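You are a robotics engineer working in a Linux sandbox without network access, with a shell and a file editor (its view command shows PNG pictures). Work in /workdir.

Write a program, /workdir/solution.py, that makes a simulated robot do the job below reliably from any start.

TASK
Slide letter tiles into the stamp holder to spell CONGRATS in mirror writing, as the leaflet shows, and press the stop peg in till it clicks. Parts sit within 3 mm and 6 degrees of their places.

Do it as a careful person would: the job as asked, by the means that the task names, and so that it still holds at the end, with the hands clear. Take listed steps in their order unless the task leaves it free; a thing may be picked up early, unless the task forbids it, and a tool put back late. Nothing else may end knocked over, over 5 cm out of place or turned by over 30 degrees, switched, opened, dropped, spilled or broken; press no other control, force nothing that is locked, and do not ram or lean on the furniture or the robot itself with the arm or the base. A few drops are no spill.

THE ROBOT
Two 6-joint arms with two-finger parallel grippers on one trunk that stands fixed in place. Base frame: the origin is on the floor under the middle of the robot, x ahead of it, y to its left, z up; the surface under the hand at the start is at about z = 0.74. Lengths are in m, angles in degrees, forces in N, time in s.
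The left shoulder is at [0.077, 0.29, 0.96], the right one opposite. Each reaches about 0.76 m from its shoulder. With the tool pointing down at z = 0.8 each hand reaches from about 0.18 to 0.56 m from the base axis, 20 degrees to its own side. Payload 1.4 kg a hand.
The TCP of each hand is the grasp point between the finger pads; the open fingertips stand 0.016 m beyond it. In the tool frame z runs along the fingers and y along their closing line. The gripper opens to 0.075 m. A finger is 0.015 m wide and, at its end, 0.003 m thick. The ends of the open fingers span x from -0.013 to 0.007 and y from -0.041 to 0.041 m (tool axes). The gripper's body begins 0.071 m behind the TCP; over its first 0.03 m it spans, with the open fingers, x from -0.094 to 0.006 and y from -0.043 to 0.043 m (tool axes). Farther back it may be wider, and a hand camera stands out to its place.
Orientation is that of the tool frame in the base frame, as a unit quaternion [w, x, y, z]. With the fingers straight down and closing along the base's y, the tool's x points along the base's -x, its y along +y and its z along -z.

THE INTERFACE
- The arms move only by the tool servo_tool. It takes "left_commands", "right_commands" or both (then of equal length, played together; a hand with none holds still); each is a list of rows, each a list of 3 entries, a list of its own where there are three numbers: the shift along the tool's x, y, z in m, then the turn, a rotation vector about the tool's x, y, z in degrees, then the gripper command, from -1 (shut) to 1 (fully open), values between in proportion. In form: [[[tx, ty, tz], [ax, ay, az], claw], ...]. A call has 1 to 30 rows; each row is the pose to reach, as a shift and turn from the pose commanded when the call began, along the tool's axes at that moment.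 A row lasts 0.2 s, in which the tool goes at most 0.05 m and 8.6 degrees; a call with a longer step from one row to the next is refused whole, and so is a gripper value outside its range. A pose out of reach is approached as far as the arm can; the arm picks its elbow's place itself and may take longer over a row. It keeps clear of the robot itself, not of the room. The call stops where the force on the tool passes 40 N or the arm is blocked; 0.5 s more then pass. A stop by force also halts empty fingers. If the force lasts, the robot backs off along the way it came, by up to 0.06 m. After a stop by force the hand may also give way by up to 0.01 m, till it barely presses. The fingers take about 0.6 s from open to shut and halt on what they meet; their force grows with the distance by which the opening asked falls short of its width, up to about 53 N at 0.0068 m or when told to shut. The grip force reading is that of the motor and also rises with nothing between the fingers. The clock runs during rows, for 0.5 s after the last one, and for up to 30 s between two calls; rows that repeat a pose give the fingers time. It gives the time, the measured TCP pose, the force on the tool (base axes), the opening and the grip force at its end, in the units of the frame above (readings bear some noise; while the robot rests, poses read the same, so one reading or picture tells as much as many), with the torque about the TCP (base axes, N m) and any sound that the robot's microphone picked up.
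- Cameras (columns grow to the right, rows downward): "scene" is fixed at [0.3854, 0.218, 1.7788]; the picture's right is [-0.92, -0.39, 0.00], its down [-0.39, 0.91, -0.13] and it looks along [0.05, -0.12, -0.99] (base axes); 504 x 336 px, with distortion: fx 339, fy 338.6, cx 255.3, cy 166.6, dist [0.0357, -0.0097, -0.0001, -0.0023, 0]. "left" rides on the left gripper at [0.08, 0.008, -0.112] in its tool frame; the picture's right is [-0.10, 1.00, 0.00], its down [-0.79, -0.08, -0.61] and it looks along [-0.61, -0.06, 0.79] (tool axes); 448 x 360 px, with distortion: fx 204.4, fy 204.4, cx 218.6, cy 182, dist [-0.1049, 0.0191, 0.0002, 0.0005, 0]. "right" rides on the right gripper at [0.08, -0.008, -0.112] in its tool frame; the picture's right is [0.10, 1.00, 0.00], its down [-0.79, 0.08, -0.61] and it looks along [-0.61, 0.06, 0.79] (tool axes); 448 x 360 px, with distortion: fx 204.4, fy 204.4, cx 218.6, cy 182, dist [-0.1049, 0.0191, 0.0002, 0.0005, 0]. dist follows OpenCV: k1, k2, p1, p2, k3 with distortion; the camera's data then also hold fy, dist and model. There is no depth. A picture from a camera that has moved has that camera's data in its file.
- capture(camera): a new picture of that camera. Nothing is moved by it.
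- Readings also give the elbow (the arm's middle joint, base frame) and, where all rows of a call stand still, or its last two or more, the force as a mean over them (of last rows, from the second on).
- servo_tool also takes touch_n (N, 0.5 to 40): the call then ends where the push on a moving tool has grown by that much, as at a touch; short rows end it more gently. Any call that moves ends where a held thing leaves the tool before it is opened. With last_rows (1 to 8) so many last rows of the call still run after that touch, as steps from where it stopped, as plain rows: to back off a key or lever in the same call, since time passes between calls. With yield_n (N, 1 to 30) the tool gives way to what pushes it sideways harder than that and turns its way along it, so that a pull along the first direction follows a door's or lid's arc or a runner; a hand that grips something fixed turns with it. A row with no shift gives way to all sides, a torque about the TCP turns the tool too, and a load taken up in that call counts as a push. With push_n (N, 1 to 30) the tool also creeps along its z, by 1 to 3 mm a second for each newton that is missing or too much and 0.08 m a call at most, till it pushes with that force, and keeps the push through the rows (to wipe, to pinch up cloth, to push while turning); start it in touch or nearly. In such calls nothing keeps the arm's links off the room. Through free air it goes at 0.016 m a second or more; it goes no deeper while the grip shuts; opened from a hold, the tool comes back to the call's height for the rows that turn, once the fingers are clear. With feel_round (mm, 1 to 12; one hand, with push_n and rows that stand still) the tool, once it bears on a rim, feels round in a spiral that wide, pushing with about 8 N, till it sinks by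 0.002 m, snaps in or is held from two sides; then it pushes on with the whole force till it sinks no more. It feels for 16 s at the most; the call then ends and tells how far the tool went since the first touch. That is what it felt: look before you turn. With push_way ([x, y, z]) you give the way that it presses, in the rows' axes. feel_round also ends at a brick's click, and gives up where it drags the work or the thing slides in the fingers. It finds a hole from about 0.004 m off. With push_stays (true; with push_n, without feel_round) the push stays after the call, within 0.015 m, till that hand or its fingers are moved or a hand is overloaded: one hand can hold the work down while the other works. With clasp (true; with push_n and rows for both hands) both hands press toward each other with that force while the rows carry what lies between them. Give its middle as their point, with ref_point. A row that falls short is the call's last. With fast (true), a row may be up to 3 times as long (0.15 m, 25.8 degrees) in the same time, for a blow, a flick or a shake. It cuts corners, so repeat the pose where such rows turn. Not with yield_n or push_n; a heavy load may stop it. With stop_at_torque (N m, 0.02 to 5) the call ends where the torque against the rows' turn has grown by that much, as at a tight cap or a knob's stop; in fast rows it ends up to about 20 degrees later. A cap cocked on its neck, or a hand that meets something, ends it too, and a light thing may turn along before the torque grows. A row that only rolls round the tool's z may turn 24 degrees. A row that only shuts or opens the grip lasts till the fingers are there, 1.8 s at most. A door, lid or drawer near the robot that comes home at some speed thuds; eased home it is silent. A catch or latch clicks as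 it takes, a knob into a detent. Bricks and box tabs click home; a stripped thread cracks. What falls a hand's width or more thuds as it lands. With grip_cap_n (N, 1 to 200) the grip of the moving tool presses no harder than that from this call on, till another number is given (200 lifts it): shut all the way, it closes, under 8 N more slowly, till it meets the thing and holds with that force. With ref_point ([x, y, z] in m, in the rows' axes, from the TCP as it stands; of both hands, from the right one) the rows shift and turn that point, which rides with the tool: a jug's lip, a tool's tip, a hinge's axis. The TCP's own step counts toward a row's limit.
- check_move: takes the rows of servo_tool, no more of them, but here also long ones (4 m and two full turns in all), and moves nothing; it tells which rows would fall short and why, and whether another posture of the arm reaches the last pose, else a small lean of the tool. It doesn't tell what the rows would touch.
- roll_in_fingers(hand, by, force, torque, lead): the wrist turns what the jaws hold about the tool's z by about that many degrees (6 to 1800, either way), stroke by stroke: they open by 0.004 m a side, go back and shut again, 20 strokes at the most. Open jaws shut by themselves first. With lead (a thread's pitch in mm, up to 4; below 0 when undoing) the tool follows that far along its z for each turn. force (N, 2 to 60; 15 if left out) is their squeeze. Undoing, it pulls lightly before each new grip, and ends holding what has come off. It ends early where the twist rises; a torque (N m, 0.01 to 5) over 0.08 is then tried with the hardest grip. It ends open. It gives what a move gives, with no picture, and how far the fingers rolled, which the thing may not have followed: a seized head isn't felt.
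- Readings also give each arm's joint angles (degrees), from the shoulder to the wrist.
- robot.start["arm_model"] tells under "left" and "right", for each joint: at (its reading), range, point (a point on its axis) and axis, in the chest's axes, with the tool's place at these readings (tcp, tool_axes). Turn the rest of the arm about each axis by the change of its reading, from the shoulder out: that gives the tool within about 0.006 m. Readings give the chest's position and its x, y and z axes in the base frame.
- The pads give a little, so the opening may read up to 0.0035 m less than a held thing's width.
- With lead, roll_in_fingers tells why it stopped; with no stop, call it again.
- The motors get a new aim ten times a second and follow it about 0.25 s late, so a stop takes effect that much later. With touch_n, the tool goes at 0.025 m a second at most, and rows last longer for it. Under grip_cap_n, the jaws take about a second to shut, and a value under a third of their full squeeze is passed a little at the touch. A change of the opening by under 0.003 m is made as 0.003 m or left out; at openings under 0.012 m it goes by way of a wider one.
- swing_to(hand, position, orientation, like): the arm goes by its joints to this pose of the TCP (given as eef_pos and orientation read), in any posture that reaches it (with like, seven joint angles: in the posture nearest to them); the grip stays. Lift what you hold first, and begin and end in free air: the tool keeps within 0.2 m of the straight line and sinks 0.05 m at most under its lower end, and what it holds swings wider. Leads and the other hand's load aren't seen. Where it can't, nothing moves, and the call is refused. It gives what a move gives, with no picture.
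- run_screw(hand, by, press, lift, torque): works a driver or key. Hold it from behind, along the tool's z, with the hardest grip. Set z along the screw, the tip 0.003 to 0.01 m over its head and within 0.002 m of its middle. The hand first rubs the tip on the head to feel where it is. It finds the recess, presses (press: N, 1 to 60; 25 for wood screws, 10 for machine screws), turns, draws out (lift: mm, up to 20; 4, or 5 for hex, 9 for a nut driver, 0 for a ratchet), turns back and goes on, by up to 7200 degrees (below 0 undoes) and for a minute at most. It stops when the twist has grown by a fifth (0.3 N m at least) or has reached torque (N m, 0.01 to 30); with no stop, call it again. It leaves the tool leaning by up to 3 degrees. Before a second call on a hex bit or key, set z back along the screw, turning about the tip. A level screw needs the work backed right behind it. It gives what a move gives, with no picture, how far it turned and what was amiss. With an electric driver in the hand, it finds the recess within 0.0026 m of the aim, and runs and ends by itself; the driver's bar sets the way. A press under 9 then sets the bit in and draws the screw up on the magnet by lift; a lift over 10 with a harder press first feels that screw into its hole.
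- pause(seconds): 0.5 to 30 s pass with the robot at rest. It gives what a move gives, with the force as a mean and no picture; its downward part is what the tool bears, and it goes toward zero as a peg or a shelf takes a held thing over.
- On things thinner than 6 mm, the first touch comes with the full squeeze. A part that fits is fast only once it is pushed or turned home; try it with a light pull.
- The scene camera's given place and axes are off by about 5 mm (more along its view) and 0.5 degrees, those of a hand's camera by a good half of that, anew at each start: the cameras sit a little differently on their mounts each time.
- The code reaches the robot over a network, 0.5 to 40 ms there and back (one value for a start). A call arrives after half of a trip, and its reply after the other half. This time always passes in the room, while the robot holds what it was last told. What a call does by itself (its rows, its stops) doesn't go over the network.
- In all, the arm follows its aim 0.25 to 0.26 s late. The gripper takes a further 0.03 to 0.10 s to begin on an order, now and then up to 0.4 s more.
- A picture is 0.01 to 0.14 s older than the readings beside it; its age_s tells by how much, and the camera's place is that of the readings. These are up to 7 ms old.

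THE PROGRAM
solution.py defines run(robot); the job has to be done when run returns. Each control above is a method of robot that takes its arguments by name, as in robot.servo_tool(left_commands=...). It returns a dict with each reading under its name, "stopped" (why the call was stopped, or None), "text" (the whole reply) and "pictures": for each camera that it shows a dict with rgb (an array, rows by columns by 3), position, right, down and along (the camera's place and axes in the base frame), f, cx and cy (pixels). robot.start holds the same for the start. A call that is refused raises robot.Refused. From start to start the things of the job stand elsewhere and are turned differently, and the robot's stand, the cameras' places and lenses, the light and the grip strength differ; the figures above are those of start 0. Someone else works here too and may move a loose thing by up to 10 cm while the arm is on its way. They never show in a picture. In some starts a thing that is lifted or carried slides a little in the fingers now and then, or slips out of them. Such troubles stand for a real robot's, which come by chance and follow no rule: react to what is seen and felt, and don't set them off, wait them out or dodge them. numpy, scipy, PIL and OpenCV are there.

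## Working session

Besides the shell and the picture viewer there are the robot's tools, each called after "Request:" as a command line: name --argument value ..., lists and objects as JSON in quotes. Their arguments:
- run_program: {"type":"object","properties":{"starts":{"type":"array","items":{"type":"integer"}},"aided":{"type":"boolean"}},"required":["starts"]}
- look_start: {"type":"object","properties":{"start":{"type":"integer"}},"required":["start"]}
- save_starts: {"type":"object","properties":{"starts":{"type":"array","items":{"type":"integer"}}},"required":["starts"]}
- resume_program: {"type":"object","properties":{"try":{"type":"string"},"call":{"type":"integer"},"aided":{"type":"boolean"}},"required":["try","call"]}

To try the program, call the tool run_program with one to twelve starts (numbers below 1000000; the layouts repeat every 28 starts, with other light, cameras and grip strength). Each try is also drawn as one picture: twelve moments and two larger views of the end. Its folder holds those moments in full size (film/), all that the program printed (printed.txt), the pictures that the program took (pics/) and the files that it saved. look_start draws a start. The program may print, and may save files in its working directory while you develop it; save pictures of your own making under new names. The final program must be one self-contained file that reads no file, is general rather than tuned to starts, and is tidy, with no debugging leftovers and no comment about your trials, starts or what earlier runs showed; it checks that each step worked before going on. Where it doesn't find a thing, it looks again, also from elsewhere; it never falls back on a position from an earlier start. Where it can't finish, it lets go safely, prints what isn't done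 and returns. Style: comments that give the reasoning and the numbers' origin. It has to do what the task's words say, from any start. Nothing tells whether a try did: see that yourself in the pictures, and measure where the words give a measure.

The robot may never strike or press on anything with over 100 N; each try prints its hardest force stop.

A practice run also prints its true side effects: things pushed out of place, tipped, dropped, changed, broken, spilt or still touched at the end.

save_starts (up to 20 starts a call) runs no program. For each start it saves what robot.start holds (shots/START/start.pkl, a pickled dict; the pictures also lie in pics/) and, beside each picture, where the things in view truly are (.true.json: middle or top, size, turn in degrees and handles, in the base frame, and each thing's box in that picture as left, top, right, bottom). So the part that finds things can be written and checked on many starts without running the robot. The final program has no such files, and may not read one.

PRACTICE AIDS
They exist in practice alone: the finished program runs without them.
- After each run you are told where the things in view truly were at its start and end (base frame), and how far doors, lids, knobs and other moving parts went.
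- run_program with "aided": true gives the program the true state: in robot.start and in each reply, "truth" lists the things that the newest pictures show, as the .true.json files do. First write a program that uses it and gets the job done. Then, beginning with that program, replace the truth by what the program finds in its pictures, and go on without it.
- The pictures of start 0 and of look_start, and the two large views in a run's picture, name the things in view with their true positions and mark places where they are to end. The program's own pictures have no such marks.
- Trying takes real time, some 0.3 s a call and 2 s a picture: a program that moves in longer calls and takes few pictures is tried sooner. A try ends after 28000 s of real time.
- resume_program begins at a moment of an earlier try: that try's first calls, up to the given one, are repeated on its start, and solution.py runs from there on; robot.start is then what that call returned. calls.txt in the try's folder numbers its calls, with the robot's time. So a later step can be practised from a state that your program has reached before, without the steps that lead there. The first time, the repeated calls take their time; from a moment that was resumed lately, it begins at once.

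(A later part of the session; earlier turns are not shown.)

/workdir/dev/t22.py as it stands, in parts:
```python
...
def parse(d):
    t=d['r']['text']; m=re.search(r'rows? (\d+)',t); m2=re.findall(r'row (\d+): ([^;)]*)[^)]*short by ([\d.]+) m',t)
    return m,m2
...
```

Request:
run_program --starts '[365,368,369,374,376,377,378,379,381,383,399,410]'

```text
start 365: the program ran to its end; ended at 928 s after 545 calls; force stops 0; side effects: none; picture: runs/065_start365/film.png
truly, at the start (base frame, m): stamp holder middle [0.38, -0.078, 0.751], turned -137.0 degrees; letter s tile middle [0.554, -0.036, 0.752], turned -119.0 degrees; letter t tile middle [0.291, 0.021, 0.752], turned 179.0 degrees; letter a tile middle [0.339, 0.056, 0.752], turned 118.0 degrees; letter r tile middle [0.604, 0.027, 0.752], turned -130.0 degrees; letter g tile middle [0.529, 0.126, 0.752], turned 11.0 degrees; letter n tile middle [0.462, -0.111, 0.752], turned -164.0 degrees; letter o tile middle [0.213, -0.142, 0.752], turned 65.0 degrees; letter c tile middle [0.41, 0.062, 0.752], turned 165.0 degrees; teal stop peg middle [0.23, -0.263, 0.761], turned 147.0 degrees; letter y tile middle [0.332, -0.24, 0.752], turned -119.0 degrees; peg block middle [0.23, -0.263, 0.747], turned -123.0 degrees; letter e tile middle [0.516, 0.042, 0.752], turned -144.0 degrees; stamp leaflet middle [0.545, -0.334, 0.873], turned -127.0 degrees
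truly, at the end (base frame, m): stamp holder middle [0.38, -0.078, 0.751], turned -137.0 degrees; letter s tile middle [0.445, -0.017, 0.766], turned -137.0 degrees; letter t tile middle [0.429, -0.031, 0.766], turned -137.0 degrees; letter a tile middle [0.414, -0.047, 0.766], turned -137.0 degrees; letter r tile middle [0.398, -0.061, 0.766], turned -137.0 degrees; letter g tile middle [0.382, -0.077, 0.766], turned -137.0 degrees; letter n tile middle [0.366, -0.091, 0.766], turned 43.0 degrees; letter o tile middle [0.35, -0.106, 0.766], turned 43.0 degrees; letter c tile middle [0.334, -0.121, 0.766], turned -137.0 degrees; teal stop peg middle [0.316, -0.138, 0.761], turned 160.0 degrees; stamp leaflet middle [0.545, -0.334, 0.873], turned -127.0 degrees; letter y tile middle [0.332, -0.24, 0.752], turned -119.0 degrees; peg block middle [0.232, -0.263, 0.747], turned -123.0 degrees

start 368: the program ran to its end; ended at 1018 s after 592 calls; force stops 0; side effects: none; picture: runs/065_start368/film.png
truly, at the start (base frame, m): stamp holder middle [0.508, 0.036, 0.751], turned -139.0 degrees; letter s tile middle [0.692, 0.061, 0.752], turned -125.0 degrees; letter t tile middle [0.578, -0.095, 0.752], turned 7.0 degrees; letter a tile middle [0.621, -0.009, 0.752], turned 113.0 degrees; letter r tile middle [0.519, 0.143, 0.752], turned -43.0 degrees; letter g tile middle [0.633, 0.193, 0.752], turned 26.0 degrees; letter n tile middle [0.432, -0.102, 0.752], turned -170.0 degrees; letter o tile middle [0.565, 0.188, 0.752], turned 45.0 degrees; letter c tile middle [0.375, 0.036, 0.752], turned -69.0 degrees; teal stop peg middle [0.328, -0.024, 0.761], turned 154.0 degrees; peg block middle [0.328, -0.024, 0.747], turned -116.0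 degrees; letter y tile middle [0.474, -0.17, 0.752], turned -119.0 degrees; lemon bar middle [0.194, -0.301, 0.753], turned -139.0 degrees; red velvet bar middle [0.258, -0.364, 0.753], turned -126.0 degrees; letter e tile middle [0.658, 0.113, 0.752], turned -144.0 degrees; blondie middle [0.191, -0.424, 0.753], turned -143.0 degrees
truly, at the end (base frame, m): stamp holder middle [0.508, 0.036, 0.751], turned -139.0 degrees; letter s tile middle [0.576, 0.095, 0.766], turned -139.0 degrees; letter t tile middle [0.56, 0.081, 0.766], turned -139.0 degrees; letter a tile middle [0.543, 0.067, 0.766], turned -139.0 degrees; letter r tile middle [0.526, 0.053, 0.766], turned -139.0 degrees; letter g tile middle [0.51, 0.039, 0.766], turned -139.0 degrees; letter n tile middle [0.494, 0.024, 0.766], turned 41.0 degrees; letter o tile middle [0.477, 0.01, 0.766], turned 41.0 degrees; letter c tile middle [0.46, -0.004, 0.766], turned -139.0 degrees; teal stop peg middle [0.442, -0.02, 0.762], turned 150.0 degrees; red velvet bar middle [0.258, -0.364, 0.753], turned -126.0 degrees; lemon bar middle [0.194, -0.301, 0.753], turned -139.0 degrees; blondie middle [0.191, -0.424, 0.753], turned -143.0 degrees; brownie middle [0.127, -0.361, 0.753], turned -130.0 degrees; letter y tile middle [0.474, -0.17, 0.752], turned -119.0 degrees

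start 369: the program ran to its end; ended at 1326 s after 743 calls; force stops 0; side effects: none; picture: runs/065_start369/film.png
truly, at the start (base frame, m): stamp holder middle [0.525, 0.104, 0.751], turned -132.0 degrees; letter s tile middle [0.666, 0.038, 0.752], turned -162.0 degrees; letter t tile middle [0.495, -0.081, 0.752], turned -121.0 degrees; letter a tile middle [0.404, -0.052, 0.752], turned 9.0 degrees; letter r tile middle [0.289, -0.045, 0.752], turned 159.0 degrees; letter g tile middle [0.338, -0.16, 0.752], turned 20.0 degrees; letter n tile middle [0.581, -0.107, 0.752], turned -173.0 degrees; letter o tile middle [0.608, -0.025, 0.752], turned -88.0 degrees; letter c tile middle [0.369, -0.113, 0.752], turned 65.0 degrees; teal stop peg middle [0.247, -0.174, 0.761], turned 125.0 degrees; letter y tile middle [0.438, -0.205, 0.752], turned -119.0 degrees; peg block middle [0.247, -0.174, 0.747], turned -145.0 degrees; lemon bar middle [0.159, -0.336, 0.753], turned -139.0 degrees; red velvet bar middle [0.223, -0.4, 0.753], turned -126.0 degrees; letter e tile middle [0.622, 0.078, 0.752], turned -144.0 degrees; blondie middle [0.156, -0.46, 0.753], turned -143.0 degrees
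truly, at the end (base frame, m): stamp holder middle [0.525, 0.104, 0.751], turned -132.0 degrees; letter s tile middle [0.585, 0.171, 0.766], turned -132.0 degrees; letter t tile middle [0.57, 0.155, 0.766], turned -132.0 degrees; letter a tile middle [0.555, 0.139, 0.766], turned -132.0 degrees; letter r tile middle [0.541, 0.122, 0.766], turned -132.0 degrees; letter g tile middle [0.527, 0.106, 0.766], turned -132.0 degrees; letter n tile middle [0.512, 0.09, 0.766], turned -132.0 degrees; letter o tile middle [0.497, 0.074, 0.766], turned -132.0 degrees; letter c tile middle [0.483, 0.058, 0.766], turned -132.0 degrees; teal stop peg middle [0.466, 0.04, 0.761], turned 144.0 degrees; red velvet bar middle [0.223, -0.4, 0.753], turned -126.0 degrees; lemon bar middle [0.159, -0.336, 0.753], turned -139.0 degrees; blondie middle [0.156, -0.46, 0.753], turned -143.0 degrees; peg block middle [0.246, -0.173, 0.747], turned -145.0 degrees; letter y tile middle [0.438, -0.205, 0.752], turned -119.0 degrees
truly, parts that move: pink box inner wall turns from 90 (shut) to 0 (open) degrees: -0 at the start, -0 to -0 on the way, -0 at the end

start 374: the program ran to its end; ended at 1011 s after 615 calls; force stops 0; side effects: none; picture: runs/065_start374/film.png
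truly, at the start (base frame, m): stamp holder middle [0.395, -0.086, 0.751], turned -33.0 degrees; letter s tile middle [0.649, -0.035, 0.752], turned -110.0 degrees; letter t tile middle [0.445, 0.041, 0.752], turned -128.0 degrees; letter a tile middle [0.337, -0.2, 0.752], turned -155.0 degrees; letter r tile middle [0.705, 0.097, 0.752], turned -4.0 degrees; letter g tile middle [0.499, 0.081, 0.752], turned -179.0 degrees; letter n tile middle [0.525, -0.227, 0.752], turned -79.0 degrees; letter o tile middle [0.26, -0.113, 0.752], turned 146.0 degrees; letter c tile middle [0.554, -0.178, 0.752], turned -102.0 degrees; teal stop peg middle [0.25, -0.245, 0.761], turned 127.0 degrees; peg block middle [0.25, -0.245, 0.747], turned -143.0 degrees; letter y tile middle [0.403, -0.24, 0.752], turned -119.0 degrees; letter e tile middle [0.587, 0.042, 0.752], turned -144.0 degrees; red velvet bar middle [0.187, -0.435, 0.753], turned -126.0 degrees; stamp leaflet middle [0.667, -0.304, 0.873], turned -132.0 degrees
truly, at the end (base frame, m): stamp holder middle [0.395, -0.086, 0.751], turned -33.0 degrees; letter s tile middle [0.319, -0.037, 0.766], turned 147.0 degrees; letter t tile middle [0.338, -0.049, 0.766], turned -33.0 degrees; letter a tile middle [0.356, -0.061, 0.766], turned -33.0 degrees; letter r tile middle [0.374, -0.073, 0.766], turned -33.0 degrees; letter g tile middle [0.393, -0.084, 0.766], turned -33.0 degrees; letter n tile middle [0.411, -0.096, 0.766], turned -33.0 degrees; letter o tile middle [0.429, -0.108, 0.766], turned 147.0 degrees; letter c tile middle [0.448, -0.12, 0.766], turned -33.0 degrees; teal stop peg middle [0.468, -0.133, 0.761], turned 81.0 degrees; peg block middle [0.253, -0.245, 0.747], turned -142.0 degrees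; red velvet bar middle [0.187, -0.435, 0.753], turned -126.0 degrees; letter y tile middle [0.403, -0.24, 0.752], turned -119.0 degrees; blondie middle [0.12, -0.495, 0.753], turned -143.0 degrees
truly, parts that move: pink box inner wall turns from 90 (shut) to 0 (open) degrees: -0 at the start, -0 to -0 on the way, -0 at the end; pink box wall top turns from 90 (shut) to 0 (open) degrees: -0 at the start, -0 to -0 on the way, -0 at the end

start 376: the program ran to its end; ended at 950 s after 584 calls; force stops 0; side effects: none; picture: runs/065_start376/film.png
truly, at the start (base frame, m): stamp holder middle [0.328, 0.013, 0.751], turned -148.0 degrees; letter s tile middle [0.572, -0.009, 0.752], turned -150.0 degrees; letter t tile middle [0.37, -0.079, 0.752], turned 179.0 degrees; letter a tile middle [0.206, -0.076, 0.752], turned 8.0 degrees; letter r tile middle [0.469, -0.235, 0.752], turned 68.0 degrees; letter g tile middle [0.49, -0.084, 0.752], turned 104.0 degrees; letter n tile middle [0.44, -0.141, 0.752], turned -129.0 degrees; letter o tile middle [0.524, -0.202, 0.752], turned 51.0 degrees; letter c tile middle [0.447, 0.176, 0.752], turned 38.0 degrees; teal stop peg middle [0.188, -0.203, 0.761], turned 169.0 degrees; red velvet bar middle [0.117, -0.435, 0.753], turned -126.0 degrees; blondie middle [0.049, -0.495, 0.753], turned -143.0 degrees; letter e tile middle [0.516, 0.042, 0.752], turned -144.0 degrees; letter y tile middle [0.332, -0.24, 0.752], turned -119.0 degrees; peg block middle [0.188, -0.203, 0.747], turned -101.0 degrees
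truly, at the end (base frame, m): stamp holder middle [0.328, 0.013, 0.751], turned -148.0 degrees; letter s tile middle [0.404, 0.061, 0.766], turned -148.0 degrees; letter t tile middle [0.385, 0.05, 0.766], turned -148.0 degrees; letter a tile middle [0.367, 0.038, 0.766], turned -148.0 degrees; letter r tile middle [0.348, 0.026, 0.766], turned -148.0 degrees; letter g tile middle [0.33, 0.015, 0.766], turned -148.0 degrees; letter n tile middle [0.312, 0.003, 0.766], turned -148.0 degrees; letter o tile middle [0.293, -0.009, 0.766], turned -148.0 degrees; letter c tile middle [0.275, -0.02, 0.766], turned -148.0 degrees; teal stop peg middle [0.254, -0.034, 0.761], turned -159.0 degrees; letter y tile middle [0.332, -0.24, 0.752], turned -119.0 degrees; peg block middle [0.189, -0.202, 0.747], turned -101.0 degrees; red velvet bar middle [0.117, -0.435, 0.753], turned -126.0 degrees
the left hand fell short

start 377: the program ran to its end; ended at 1076 s after 656 calls; force stops 0; side effects: none; picture: runs/065_start377/film.png
truly, at the start (base frame, m): stamp holder middle [0.4, -0.087, 0.751], turned -48.0 degrees; letter s tile middle [0.618, 0.083, 0.752], turned -124.0 degrees; letter t tile middle [0.564, -0.134, 0.752], turned 151.0 degrees; letter a tile middle [0.509, 0.056, 0.752], turned -139.0 degrees; letter r tile middle [0.646, 0.18, 0.752], turned 117.0 degrees; letter g tile middle [0.545, -0.001, 0.752], turned 63.0 degrees; letter n tile middle [0.492, -0.22, 0.752], turned 142.0 degrees; letter o tile middle [0.448, -0.041, 0.752], turned -145.0 degrees; letter c tile middle [0.445, 0.107, 0.752], turned -148.0 degrees; teal stop peg middle [0.263, -0.221, 0.761], turned 135.0 degrees; peg block middle [0.263, -0.221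, 0.747], turned -135.0 degrees; letter y tile middle [0.403, -0.24, 0.752], turned -119.0 degrees; letter e tile middle [0.587, 0.042, 0.752], turned -144.0 degrees; red velvet bar middle [0.187, -0.435, 0.753], turned -126.0 degrees; stamp leaflet middle [0.705, -0.287, 0.873], turned -117.0 degrees
truly, at the end (base frame, m): stamp holder middle [0.4, -0.087, 0.751], turned -48.0 degrees; letter s tile middle [0.34, -0.02, 0.766], turned 132.0 degrees; letter t tile middle [0.354, -0.036, 0.766], turned -48.0 degrees; letter a tile middle [0.369, -0.052, 0.766], turned -48.0 degrees; letter r tile middle [0.383, -0.068, 0.766], turned -48.0 degrees; letter g tile middle [0.398, -0.084, 0.766], turned -48.0 degrees; letter n tile middle [0.412, -0.101, 0.766], turned 132.0 degrees; letter o tile middle [0.427, -0.117, 0.766], turned 132.0 degrees; letter c tile middle [0.442, -0.133, 0.766], turned -48.0 degrees; teal stop peg middle [0.458, -0.151, 0.761], turned 27.0 degrees; peg block middle [0.263, -0.22, 0.747], turned -135.0 degrees; red velvet bar middle [0.187, -0.435, 0.753], turned -126.0 degrees; letter y tile middle [0.403, -0.24, 0.752], turned -119.0 degrees

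start 378: the program ran to its end; ended at 1029 s after 601 calls; force stops 0; side effects: none; picture: runs/065_start378/film.png
truly, at the start (base frame, m): stamp holder middle [0.388, 0.014, 0.751], turned -125.0 degrees; letter s tile middle [0.642, 0.019, 0.752], turned -132.0 degrees; letter t tile middle [0.498, -0.131, 0.752], turned -159.0 degrees; letter a tile middle [0.211, -0.077, 0.752], turned 49.0 degrees; letter r tile middle [0.482, -0.008, 0.752], turned -89.0 degrees; letter g tile middle [0.591, -0.055, 0.752], turned -59.0 degrees; letter n tile middle [0.533, -0.033, 0.752], turned -20.0 degrees; letter o tile middle [0.285, -0.272, 0.752], turned 76.0 degrees; letter c tile middle [0.424, -0.128, 0.752], turned -172.0 degrees; teal stop peg middle [0.237, -0.175, 0.761], turned 152.0 degrees; peg block middle [0.237, -0.175, 0.747], turned -118.0 degrees; letter y tile middle [0.368, -0.205, 0.752], turned -119.0 degrees; letter e tile middle [0.552, 0.078, 0.752], turned -144.0 degrees; red velvet bar middle [0.152, -0.4, 0.753], turned -126.0 degrees; stamp leaflet middle [0.592, -0.331, 0.873], turned -140.0 degrees
truly, at the end (base frame, m): stamp holder middle [0.387, 0.014, 0.751], turned -126.0 degrees; letter s tile middle [0.44, 0.087, 0.766], turned -126.0 degrees; letter t tile middle [0.427, 0.069, 0.766], turned -126.0 degrees; letter a tile middle [0.415, 0.051, 0.766], turned -126.0 degrees; letter r tile middle [0.402, 0.034, 0.766], turned -126.0 degrees; letter g tile middle [0.389, 0.016, 0.766], turned -126.0 degrees; letter n tile middle [0.376, -0.002, 0.766], turned 54.0 degrees; letter o tile middle [0.364, -0.019, 0.766], turned 54.0 degrees; letter c tile middle [0.351, -0.037, 0.766], turned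 -126.0 degrees; teal stop peg middle [0.336, -0.057, 0.762], turned 177.0 degrees; red velvet bar middle [0.152, -0.4, 0.753], turned -126.0 degrees; letter y tile middle [0.368, -0.205, 0.752], turned -119.0 degrees; peg block middle [0.237, -0.175, 0.747], turned -118.0 degrees; stamp leaflet middle [0.592, -0.331, 0.873], turned -140.0 degrees
truly, parts that move: pink box inner wall turns from 90 (shut) to 0 (open) degrees: -0 at the start, -0 to -0 on the way, -0 at the end

start 379: the program ran to its end; ended at 1205 s after 678 calls; force stops 0; side effects: none; picture: runs/065_start379/film.png
truly, at the start (base frame, m): stamp holder middle [0.472, 0.013, 0.751], turned -140.0 degrees; letter s tile middle [0.626, -0.023, 0.752], turned -91.0 degrees; letter t tile middle [0.37, 0.11, 0.752], turned 95.0 degrees; letter a tile middle [0.48, 0.141, 0.752], turned 165.0 degrees; letter r tile middle [0.314, 0.044, 0.752], turned 48.0 degrees; letter g tile middle [0.55, 0.198, 0.752], turned 98.0 degrees; letter n tile middle [0.591, -0.077, 0.752], turned -133.0 degrees; letter o tile middle [0.676, 0.087, 0.752], turned -60.0 degrees; letter c tile middle [0.436, -0.22, 0.752], turned 131.0 degrees; teal stop peg middle [0.277, -0.093, 0.761], turned 159.0 degrees; peg block middle [0.277, -0.093, 0.747], turned -111.0 degrees; letter y tile middle [0.438, -0.134, 0.752], turned -119.0 degrees; lemon bar middle [0.159, -0.265, 0.753], turned -139.0 degrees; red velvet bar middle [0.223, -0.329, 0.753], turned -126.0 degrees; blondie middle [0.156, -0.389, 0.753], turned -143.0 degrees; letter e tile middle [0.622, 0.148, 0.752], turned -144.0 degrees
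truly, at the end (base frame, m): stamp holder middle [0.472, 0.013, 0.751], turned -140.0 degrees; letter s tile middle [0.541, 0.071, 0.766], turned -140.0 degrees; letter t tile middle [0.524, 0.057, 0.766], turned -140.0 degrees; letter a tile middle [0.507, 0.043, 0.766], turned -140.0 degrees; letter r tile middle [0.49, 0.029, 0.766], turned -140.0 degrees; letter g tile middle [0.474, 0.015, 0.766], turned -140.0 degrees; letter n tile middle [0.457, 0.001, 0.766], turned -140.0 degrees; letter o tile middle [0.44, -0.013, 0.766], turned 40.0 degrees; letter c tile middle [0.423, -0.027, 0.766], turned -140.0 degrees; teal stop peg middle [0.405, -0.042, 0.761], turned 108.0 degrees; red velvet bar middle [0.223, -0.329, 0.753], turned -126.0 degrees; blondie middle [0.156, -0.389, 0.753], turned -143.0 degrees; lemon bar middle [0.159, -0.265, 0.753], turned -139.0 degrees
truly, parts that move: pink box front wall turns from 90 (shut) to 0 (open) degrees: -0 at the start, -0 to -0 on the way, -0 at the end

start 381: the program ran to its end; ended at 831 s after 504 calls; force stops 0; side effects: none; picture: runs/065_start381/film.png
truly, at the start (base frame, m): stamp holder middle [0.457, -0.088, 0.751], turned -136.0 degrees; letter s tile middle [0.59, 0.051, 0.752], turned -151.0 degrees; letter t tile middle [0.28, -0.24, 0.752], turned 137.0 degrees; letter a tile middle [0.3, -0.1, 0.752], turned 91.0 degrees; letter r tile middle [0.563, -0.097, 0.752], turned -32.0 degrees; letter g tile middle [0.489, -0.161, 0.752], turned 77.0 degrees; letter n tile middle [0.66, -0.044, 0.752], turned 31.0 degrees; letter o tile middle [0.41, -0.323, 0.752], turned -118.0 degrees; letter c tile middle [0.409, -0.011, 0.752], turned 170.0 degrees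; teal stop peg middle [0.336, -0.214, 0.761], turned 154.0 degrees; peg block middle [0.336, -0.214, 0.747], turned -116.0 degrees; letter y tile middle [0.438, -0.276, 0.752], turned -119.0 degrees; lemon bar middle [0.159, -0.407, 0.753], turned -139.0 degrees; red velvet bar middle [0.223, -0.47, 0.753], turned -126.0 degrees; brownie middle [0.092, -0.467, 0.753], turned -130.0 degrees; blondie middle [0.156, -0.53, 0.753], turned -143.0 degrees
truly, at the end (base frame, m): stamp holder middle [0.457, -0.088, 0.751], turned -136.0 degrees; letter s tile middle [0.522, -0.025, 0.766], turned -136.0 degrees; letter t tile middle [0.506, -0.04, 0.766], turned -136.0 degrees; letter a tile middle [0.49, -0.055, 0.766], turned -136.0 degrees; letter r tile middle [0.475, -0.07, 0.766], turned -136.0 degrees; letter g tile middle [0.459, -0.085, 0.766], turned -136.0 degrees; letter n tile middle [0.444, -0.101, 0.766], turned 44.0 degrees; letter o tile middle [0.427, -0.116, 0.766], turned -136.0 degrees; letter c tile middle [0.412, -0.131, 0.766], turned -136.0 degrees; teal stop peg middle [0.394, -0.148, 0.761], turned 106.0 degrees; peg block middle [0.336, -0.214, 0.747], turned -116.0 degrees; red velvet bar middle [0.223, -0.47, 0.753], turned -126.0 degrees; lemon bar middle [0.159, -0.407, 0.753], turned -139.0 degrees; letter y tile middle [0.438, -0.276, 0.752], turned -119.0 degrees; blondie middle [0.156, -0.53, 0.753], turned -143.0 degrees; brownie middle [0.092, -0.467, 0.753], turned -130.0 degrees
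A is not where it should be

start 383: the program ran to its end; ended at 858 s after 521 calls; force stops 0; side effects: none; picture: runs/065_start383/film.png
truly, at the start (base frame, m): stamp holder middle [0.478, -0.07, 0.751], turned -133.0 degrees; letter s tile middle [0.622, -0.058, 0.752], turned -145.0 degrees; letter t tile middle [0.382, -0.335, 0.752], turned 10.0 degrees; letter a tile middle [0.285, -0.051, 0.752], turned -56.0 degrees; letter r tile middle [0.464, 0.016, 0.752], turned 32.0 degrees; letter g tile middle [0.294, -0.348, 0.752], turned -75.0 degrees; letter n tile middle [0.61, -0.144, 0.752], turned 88.0 degrees; letter o tile middle [0.448, -0.292, 0.752], turned -35.0 degrees; letter c tile middle [0.413, 0.076, 0.752], turned 140.0 degrees; teal stop peg middle [0.237, -0.176, 0.761], turned 106.0 degrees; peg block middle [0.237, -0.176, 0.747], turned -164.0 degrees; letter y tile middle [0.403, -0.24, 0.752], turned -119.0 degrees; red velvet bar middle [0.187, -0.435, 0.753], turned -126.0 degrees; letter e tile middle [0.587, 0.042, 0.752], turned -144.0 degrees; stamp leaflet middle [0.626, -0.346, 0.873], turned -140.0 degrees
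truly, at the end (base frame, m): stamp holder middle [0.478, -0.07, 0.751], turned -133.0 degrees; letter s tile middle [0.539, -0.004, 0.766], turned -133.0 degrees; letter t tile middle [0.525, -0.02, 0.766], turned -133.0 degrees; letter a tile middle [0.51, -0.036, 0.766], turned -133.0 degrees; letter r tile middle [0.495, -0.052, 0.766], turned -133.0 degrees; letter g tile middle [0.48, -0.067, 0.766], turned -133.0 degrees; letter n tile middle [0.465, -0.083, 0.766], turned 47.0 degrees; letter o tile middle [0.45, -0.099, 0.766], turned -133.0 degrees; letter c tile middle [0.435, -0.115, 0.766], turned -133.0 degrees; teal stop peg middle [0.419, -0.133, 0.761], turned 138.0 degrees; red velvet bar middle [0.187, -0.435, 0.753], turned -126.0 degrees; letter y tile middle [0.403, -0.24, 0.752], turned -119.0 degrees; peg block middle [0.238, -0.175, 0.747], turned -164.0 degrees; blondie middle [0.12, -0.495, 0.753], turned -143.0 degrees; stamp leaflet middle [0.626, -0.346, 0.873], turned -140.0 degrees
truly, parts that move: pink box inner wall turns from 90 (shut) to 0 (open) degrees: -0 at the start, -0 to -0 on the way, -0 at the end; pink box wall top turns from 90 (shut) to 0 (open) degrees: -0 at the start, -0 to -0 on the way, -0 at the end
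N is not where it should be

start 399: the program ran to its end; ended at 1243 s after 704 calls; force stops 0; side effects: none; picture: runs/065_start399/film.png
truly, at the start (base frame, m): stamp holder middle [0.627, 0.096, 0.751], turned -31.0 degrees; letter s tile middle [0.464, -0.039, 0.752], turned -97.0 degrees; letter t tile middle [0.271, -0.117, 0.752], turned -110.0 degrees; letter a tile middle [0.533, -0.014, 0.752], turned -72.0 degrees; letter r tile middle [0.227, -0.025, 0.752], turned 124.0 degrees; letter g tile middle [0.395, 0.113, 0.752], turned -82.0 degrees; letter n tile middle [0.382, -0.114, 0.752], turned -140.0 degrees; letter o tile middle [0.39, -0.213, 0.752], turned 130.0 degrees; letter c tile middle [0.283, -0.054, 0.752], turned -84.0 degrees; teal stop peg middle [0.278, -0.275, 0.761], turned 145.0 degrees; letter y tile middle [0.332, -0.24, 0.752], turned -119.0 degrees; peg block middle [0.278, -0.275, 0.747], turned -125.0 degrees; letter e tile middle [0.516, 0.042, 0.752], turned -144.0 degrees; stamp leaflet middle [0.678, -0.24, 0.873], turned -143.0 degrees
truly, at the end (base frame, m): stamp holder middle [0.624, 0.092, 0.751], turned -31.0 degrees; letter s tile middle [0.548, 0.138, 0.766], turned -31.0 degrees; letter t tile middle [0.567, 0.126, 0.766], turned -31.0 degrees; letter a tile middle [0.586, 0.115, 0.766], turned -31.0 degrees; letter r tile middle [0.605, 0.104, 0.766], turned -31.0 degrees; letter g tile middle [0.624, 0.093, 0.766], turned -31.0 degrees; letter n tile middle [0.642, 0.082, 0.766], turned -31.0 degrees; letter o tile middle [0.661, 0.071, 0.766], turned 149.0 degrees; letter c tile middle [0.68, 0.059, 0.766], turned -31.0 degrees; teal stop peg middle [0.698, 0.048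, 0.761], turned -155.0 degrees; peg block middle [0.277, -0.275, 0.747], turned -125.0 degrees; letter y tile middle [0.332, -0.24, 0.752], turned -119.0 degrees
truly, parts that move: pink box inner wall turns from 90 (shut) to 0 (open) degrees: -0 at the start, -0 to -0 on the way, -0 at the end

start 410: the program ran to its end; ended at 1249 s after 721 calls; force stops 0; side effects: none; picture: runs/065_start410/film.png
truly, at the start (base frame, m): stamp holder middle [0.41, 0.071, 0.751], turned -121.0 degrees; letter s tile middle [0.66, 0.102, 0.752], turned -164.0 degrees; letter t tile middle [0.355, -0.107, 0.752], turned 30.0 degrees; letter a tile middle [0.477, -0.084, 0.752], turned -100.0 degrees; letter r tile middle [0.601, -0.05, 0.752], turned 24.0 degrees; letter g tile middle [0.178, -0.203, 0.752], turned 159.0 degrees; letter n tile middle [0.407, -0.059, 0.752], turned 130.0 degrees; letter o tile middle [0.606, 0.266, 0.752], turned -91.0 degrees; letter c tile middle [0.708, 0.134, 0.752], turned 42.0 degrees; teal stop peg middle [0.229, -0.16, 0.761], turned 112.0 degrees; peg block middle [0.229, -0.16, 0.747], turned -158.0 degrees; letter y tile middle [0.403, -0.17, 0.752], turned -119.0 degrees; red velvet bar middle [0.187, -0.364, 0.753], turned -126.0 degrees; letter e tile middle [0.587, 0.113, 0.752], turned -144.0 degrees
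truly, at the end (base frame, m): stamp holder middle [0.41, 0.072, 0.751], turned -121.0 degrees; letter s tile middle [0.455, 0.149, 0.766], turned 59.0 degrees; letter t tile middle [0.445, 0.13, 0.766], turned -121.0 degrees; letter a tile middle [0.433, 0.112, 0.766], turned -121.0 degrees; letter r tile middle [0.423, 0.093, 0.766], turned -121.0 degrees; letter g tile middle [0.411, 0.074, 0.766], turned -121.0 degrees; letter n tile middle [0.4, 0.055, 0.766], turned 59.0 degrees; letter o tile middle [0.389, 0.036, 0.766], turned -121.0 degrees; letter c tile middle [0.378, 0.018, 0.766], turned -121.0 degrees; teal stop peg middle [0.365, -0.003, 0.761], turned -41.0 degrees; red velvet bar middle [0.187, -0.364, 0.753], turned -126.0 degrees; peg block middle [0.229, -0.158, 0.747], turned -158.0 degrees; letter y tile middle [0.403, -0.17, 0.752], turned -119.0 degrees
truly, parts that move: pink box right front ear turns from 90 (shut) to 0 (open) degrees: -0 at the start, -0 to -0 on the way, -0 at the end; pink box inner wall turns from 90 (shut) to 0 (open) degrees: -0 at the start, -0 to -0 on the way, -0 at the end; pink box front wall turns from 90 (shut) to 0 (open) degrees: -0 at the start, -0 to -0 on the way, -0 at the end
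```

```bash
cd /workdir; cmp dev/main.py solution.py && echo same; wc -l solution.py; ls -d runs/065_*; ls runs/065_* | head -20; python -c "import ast;ast.parse(open('solution.py').read());print('ok')"; grep -nE "open\(|pickle|truth|imwrite|np\.save" solution.py
```

```text
same
2066 solution.py
runs/065_start365
runs/065_start368
runs/065_start369
runs/065_start374
runs/065_start376
runs/065_start377
runs/065_start378
runs/065_start379
runs/065_start381
runs/065_start383
runs/065_start399
runs/065_start410
runs/065_start365:
calls.txt
film
film.png
pics
printed.txt
solution.py

runs/065_start368:
calls.txt
film
film.png
pics
printed.txt
solution.py

runs/065_start369:
calls.txt
film
film.png
ok
```

View /workdir/runs/065_start381/film.png

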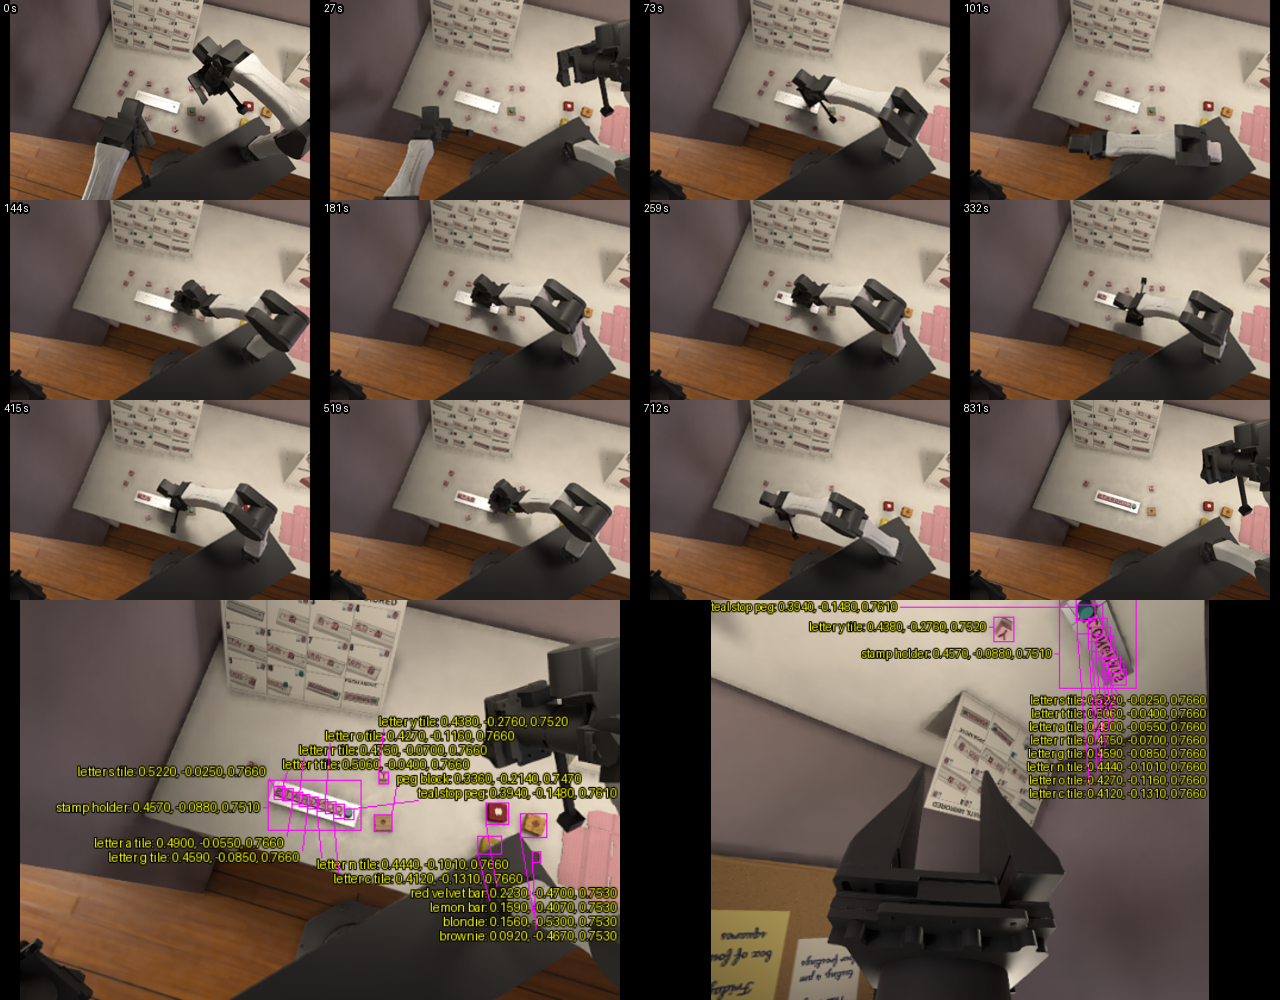

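```bash
cd /workdir; for d in runs/065_*; do echo "== $d"; cmp $d/solution.py solution.py; cat $d/printed.txt | tail -8; done
```

```text
== runs/065_start365
== runs/065_start368
== runs/065_start369
== runs/065_start374
== runs/065_start376
the left hand fell short
== runs/065_start377
== runs/065_start378
== runs/065_start379
== runs/065_start381
A is not where it should be
== runs/065_start383
N is not where it should be
== runs/065_start399
== runs/065_start410
```

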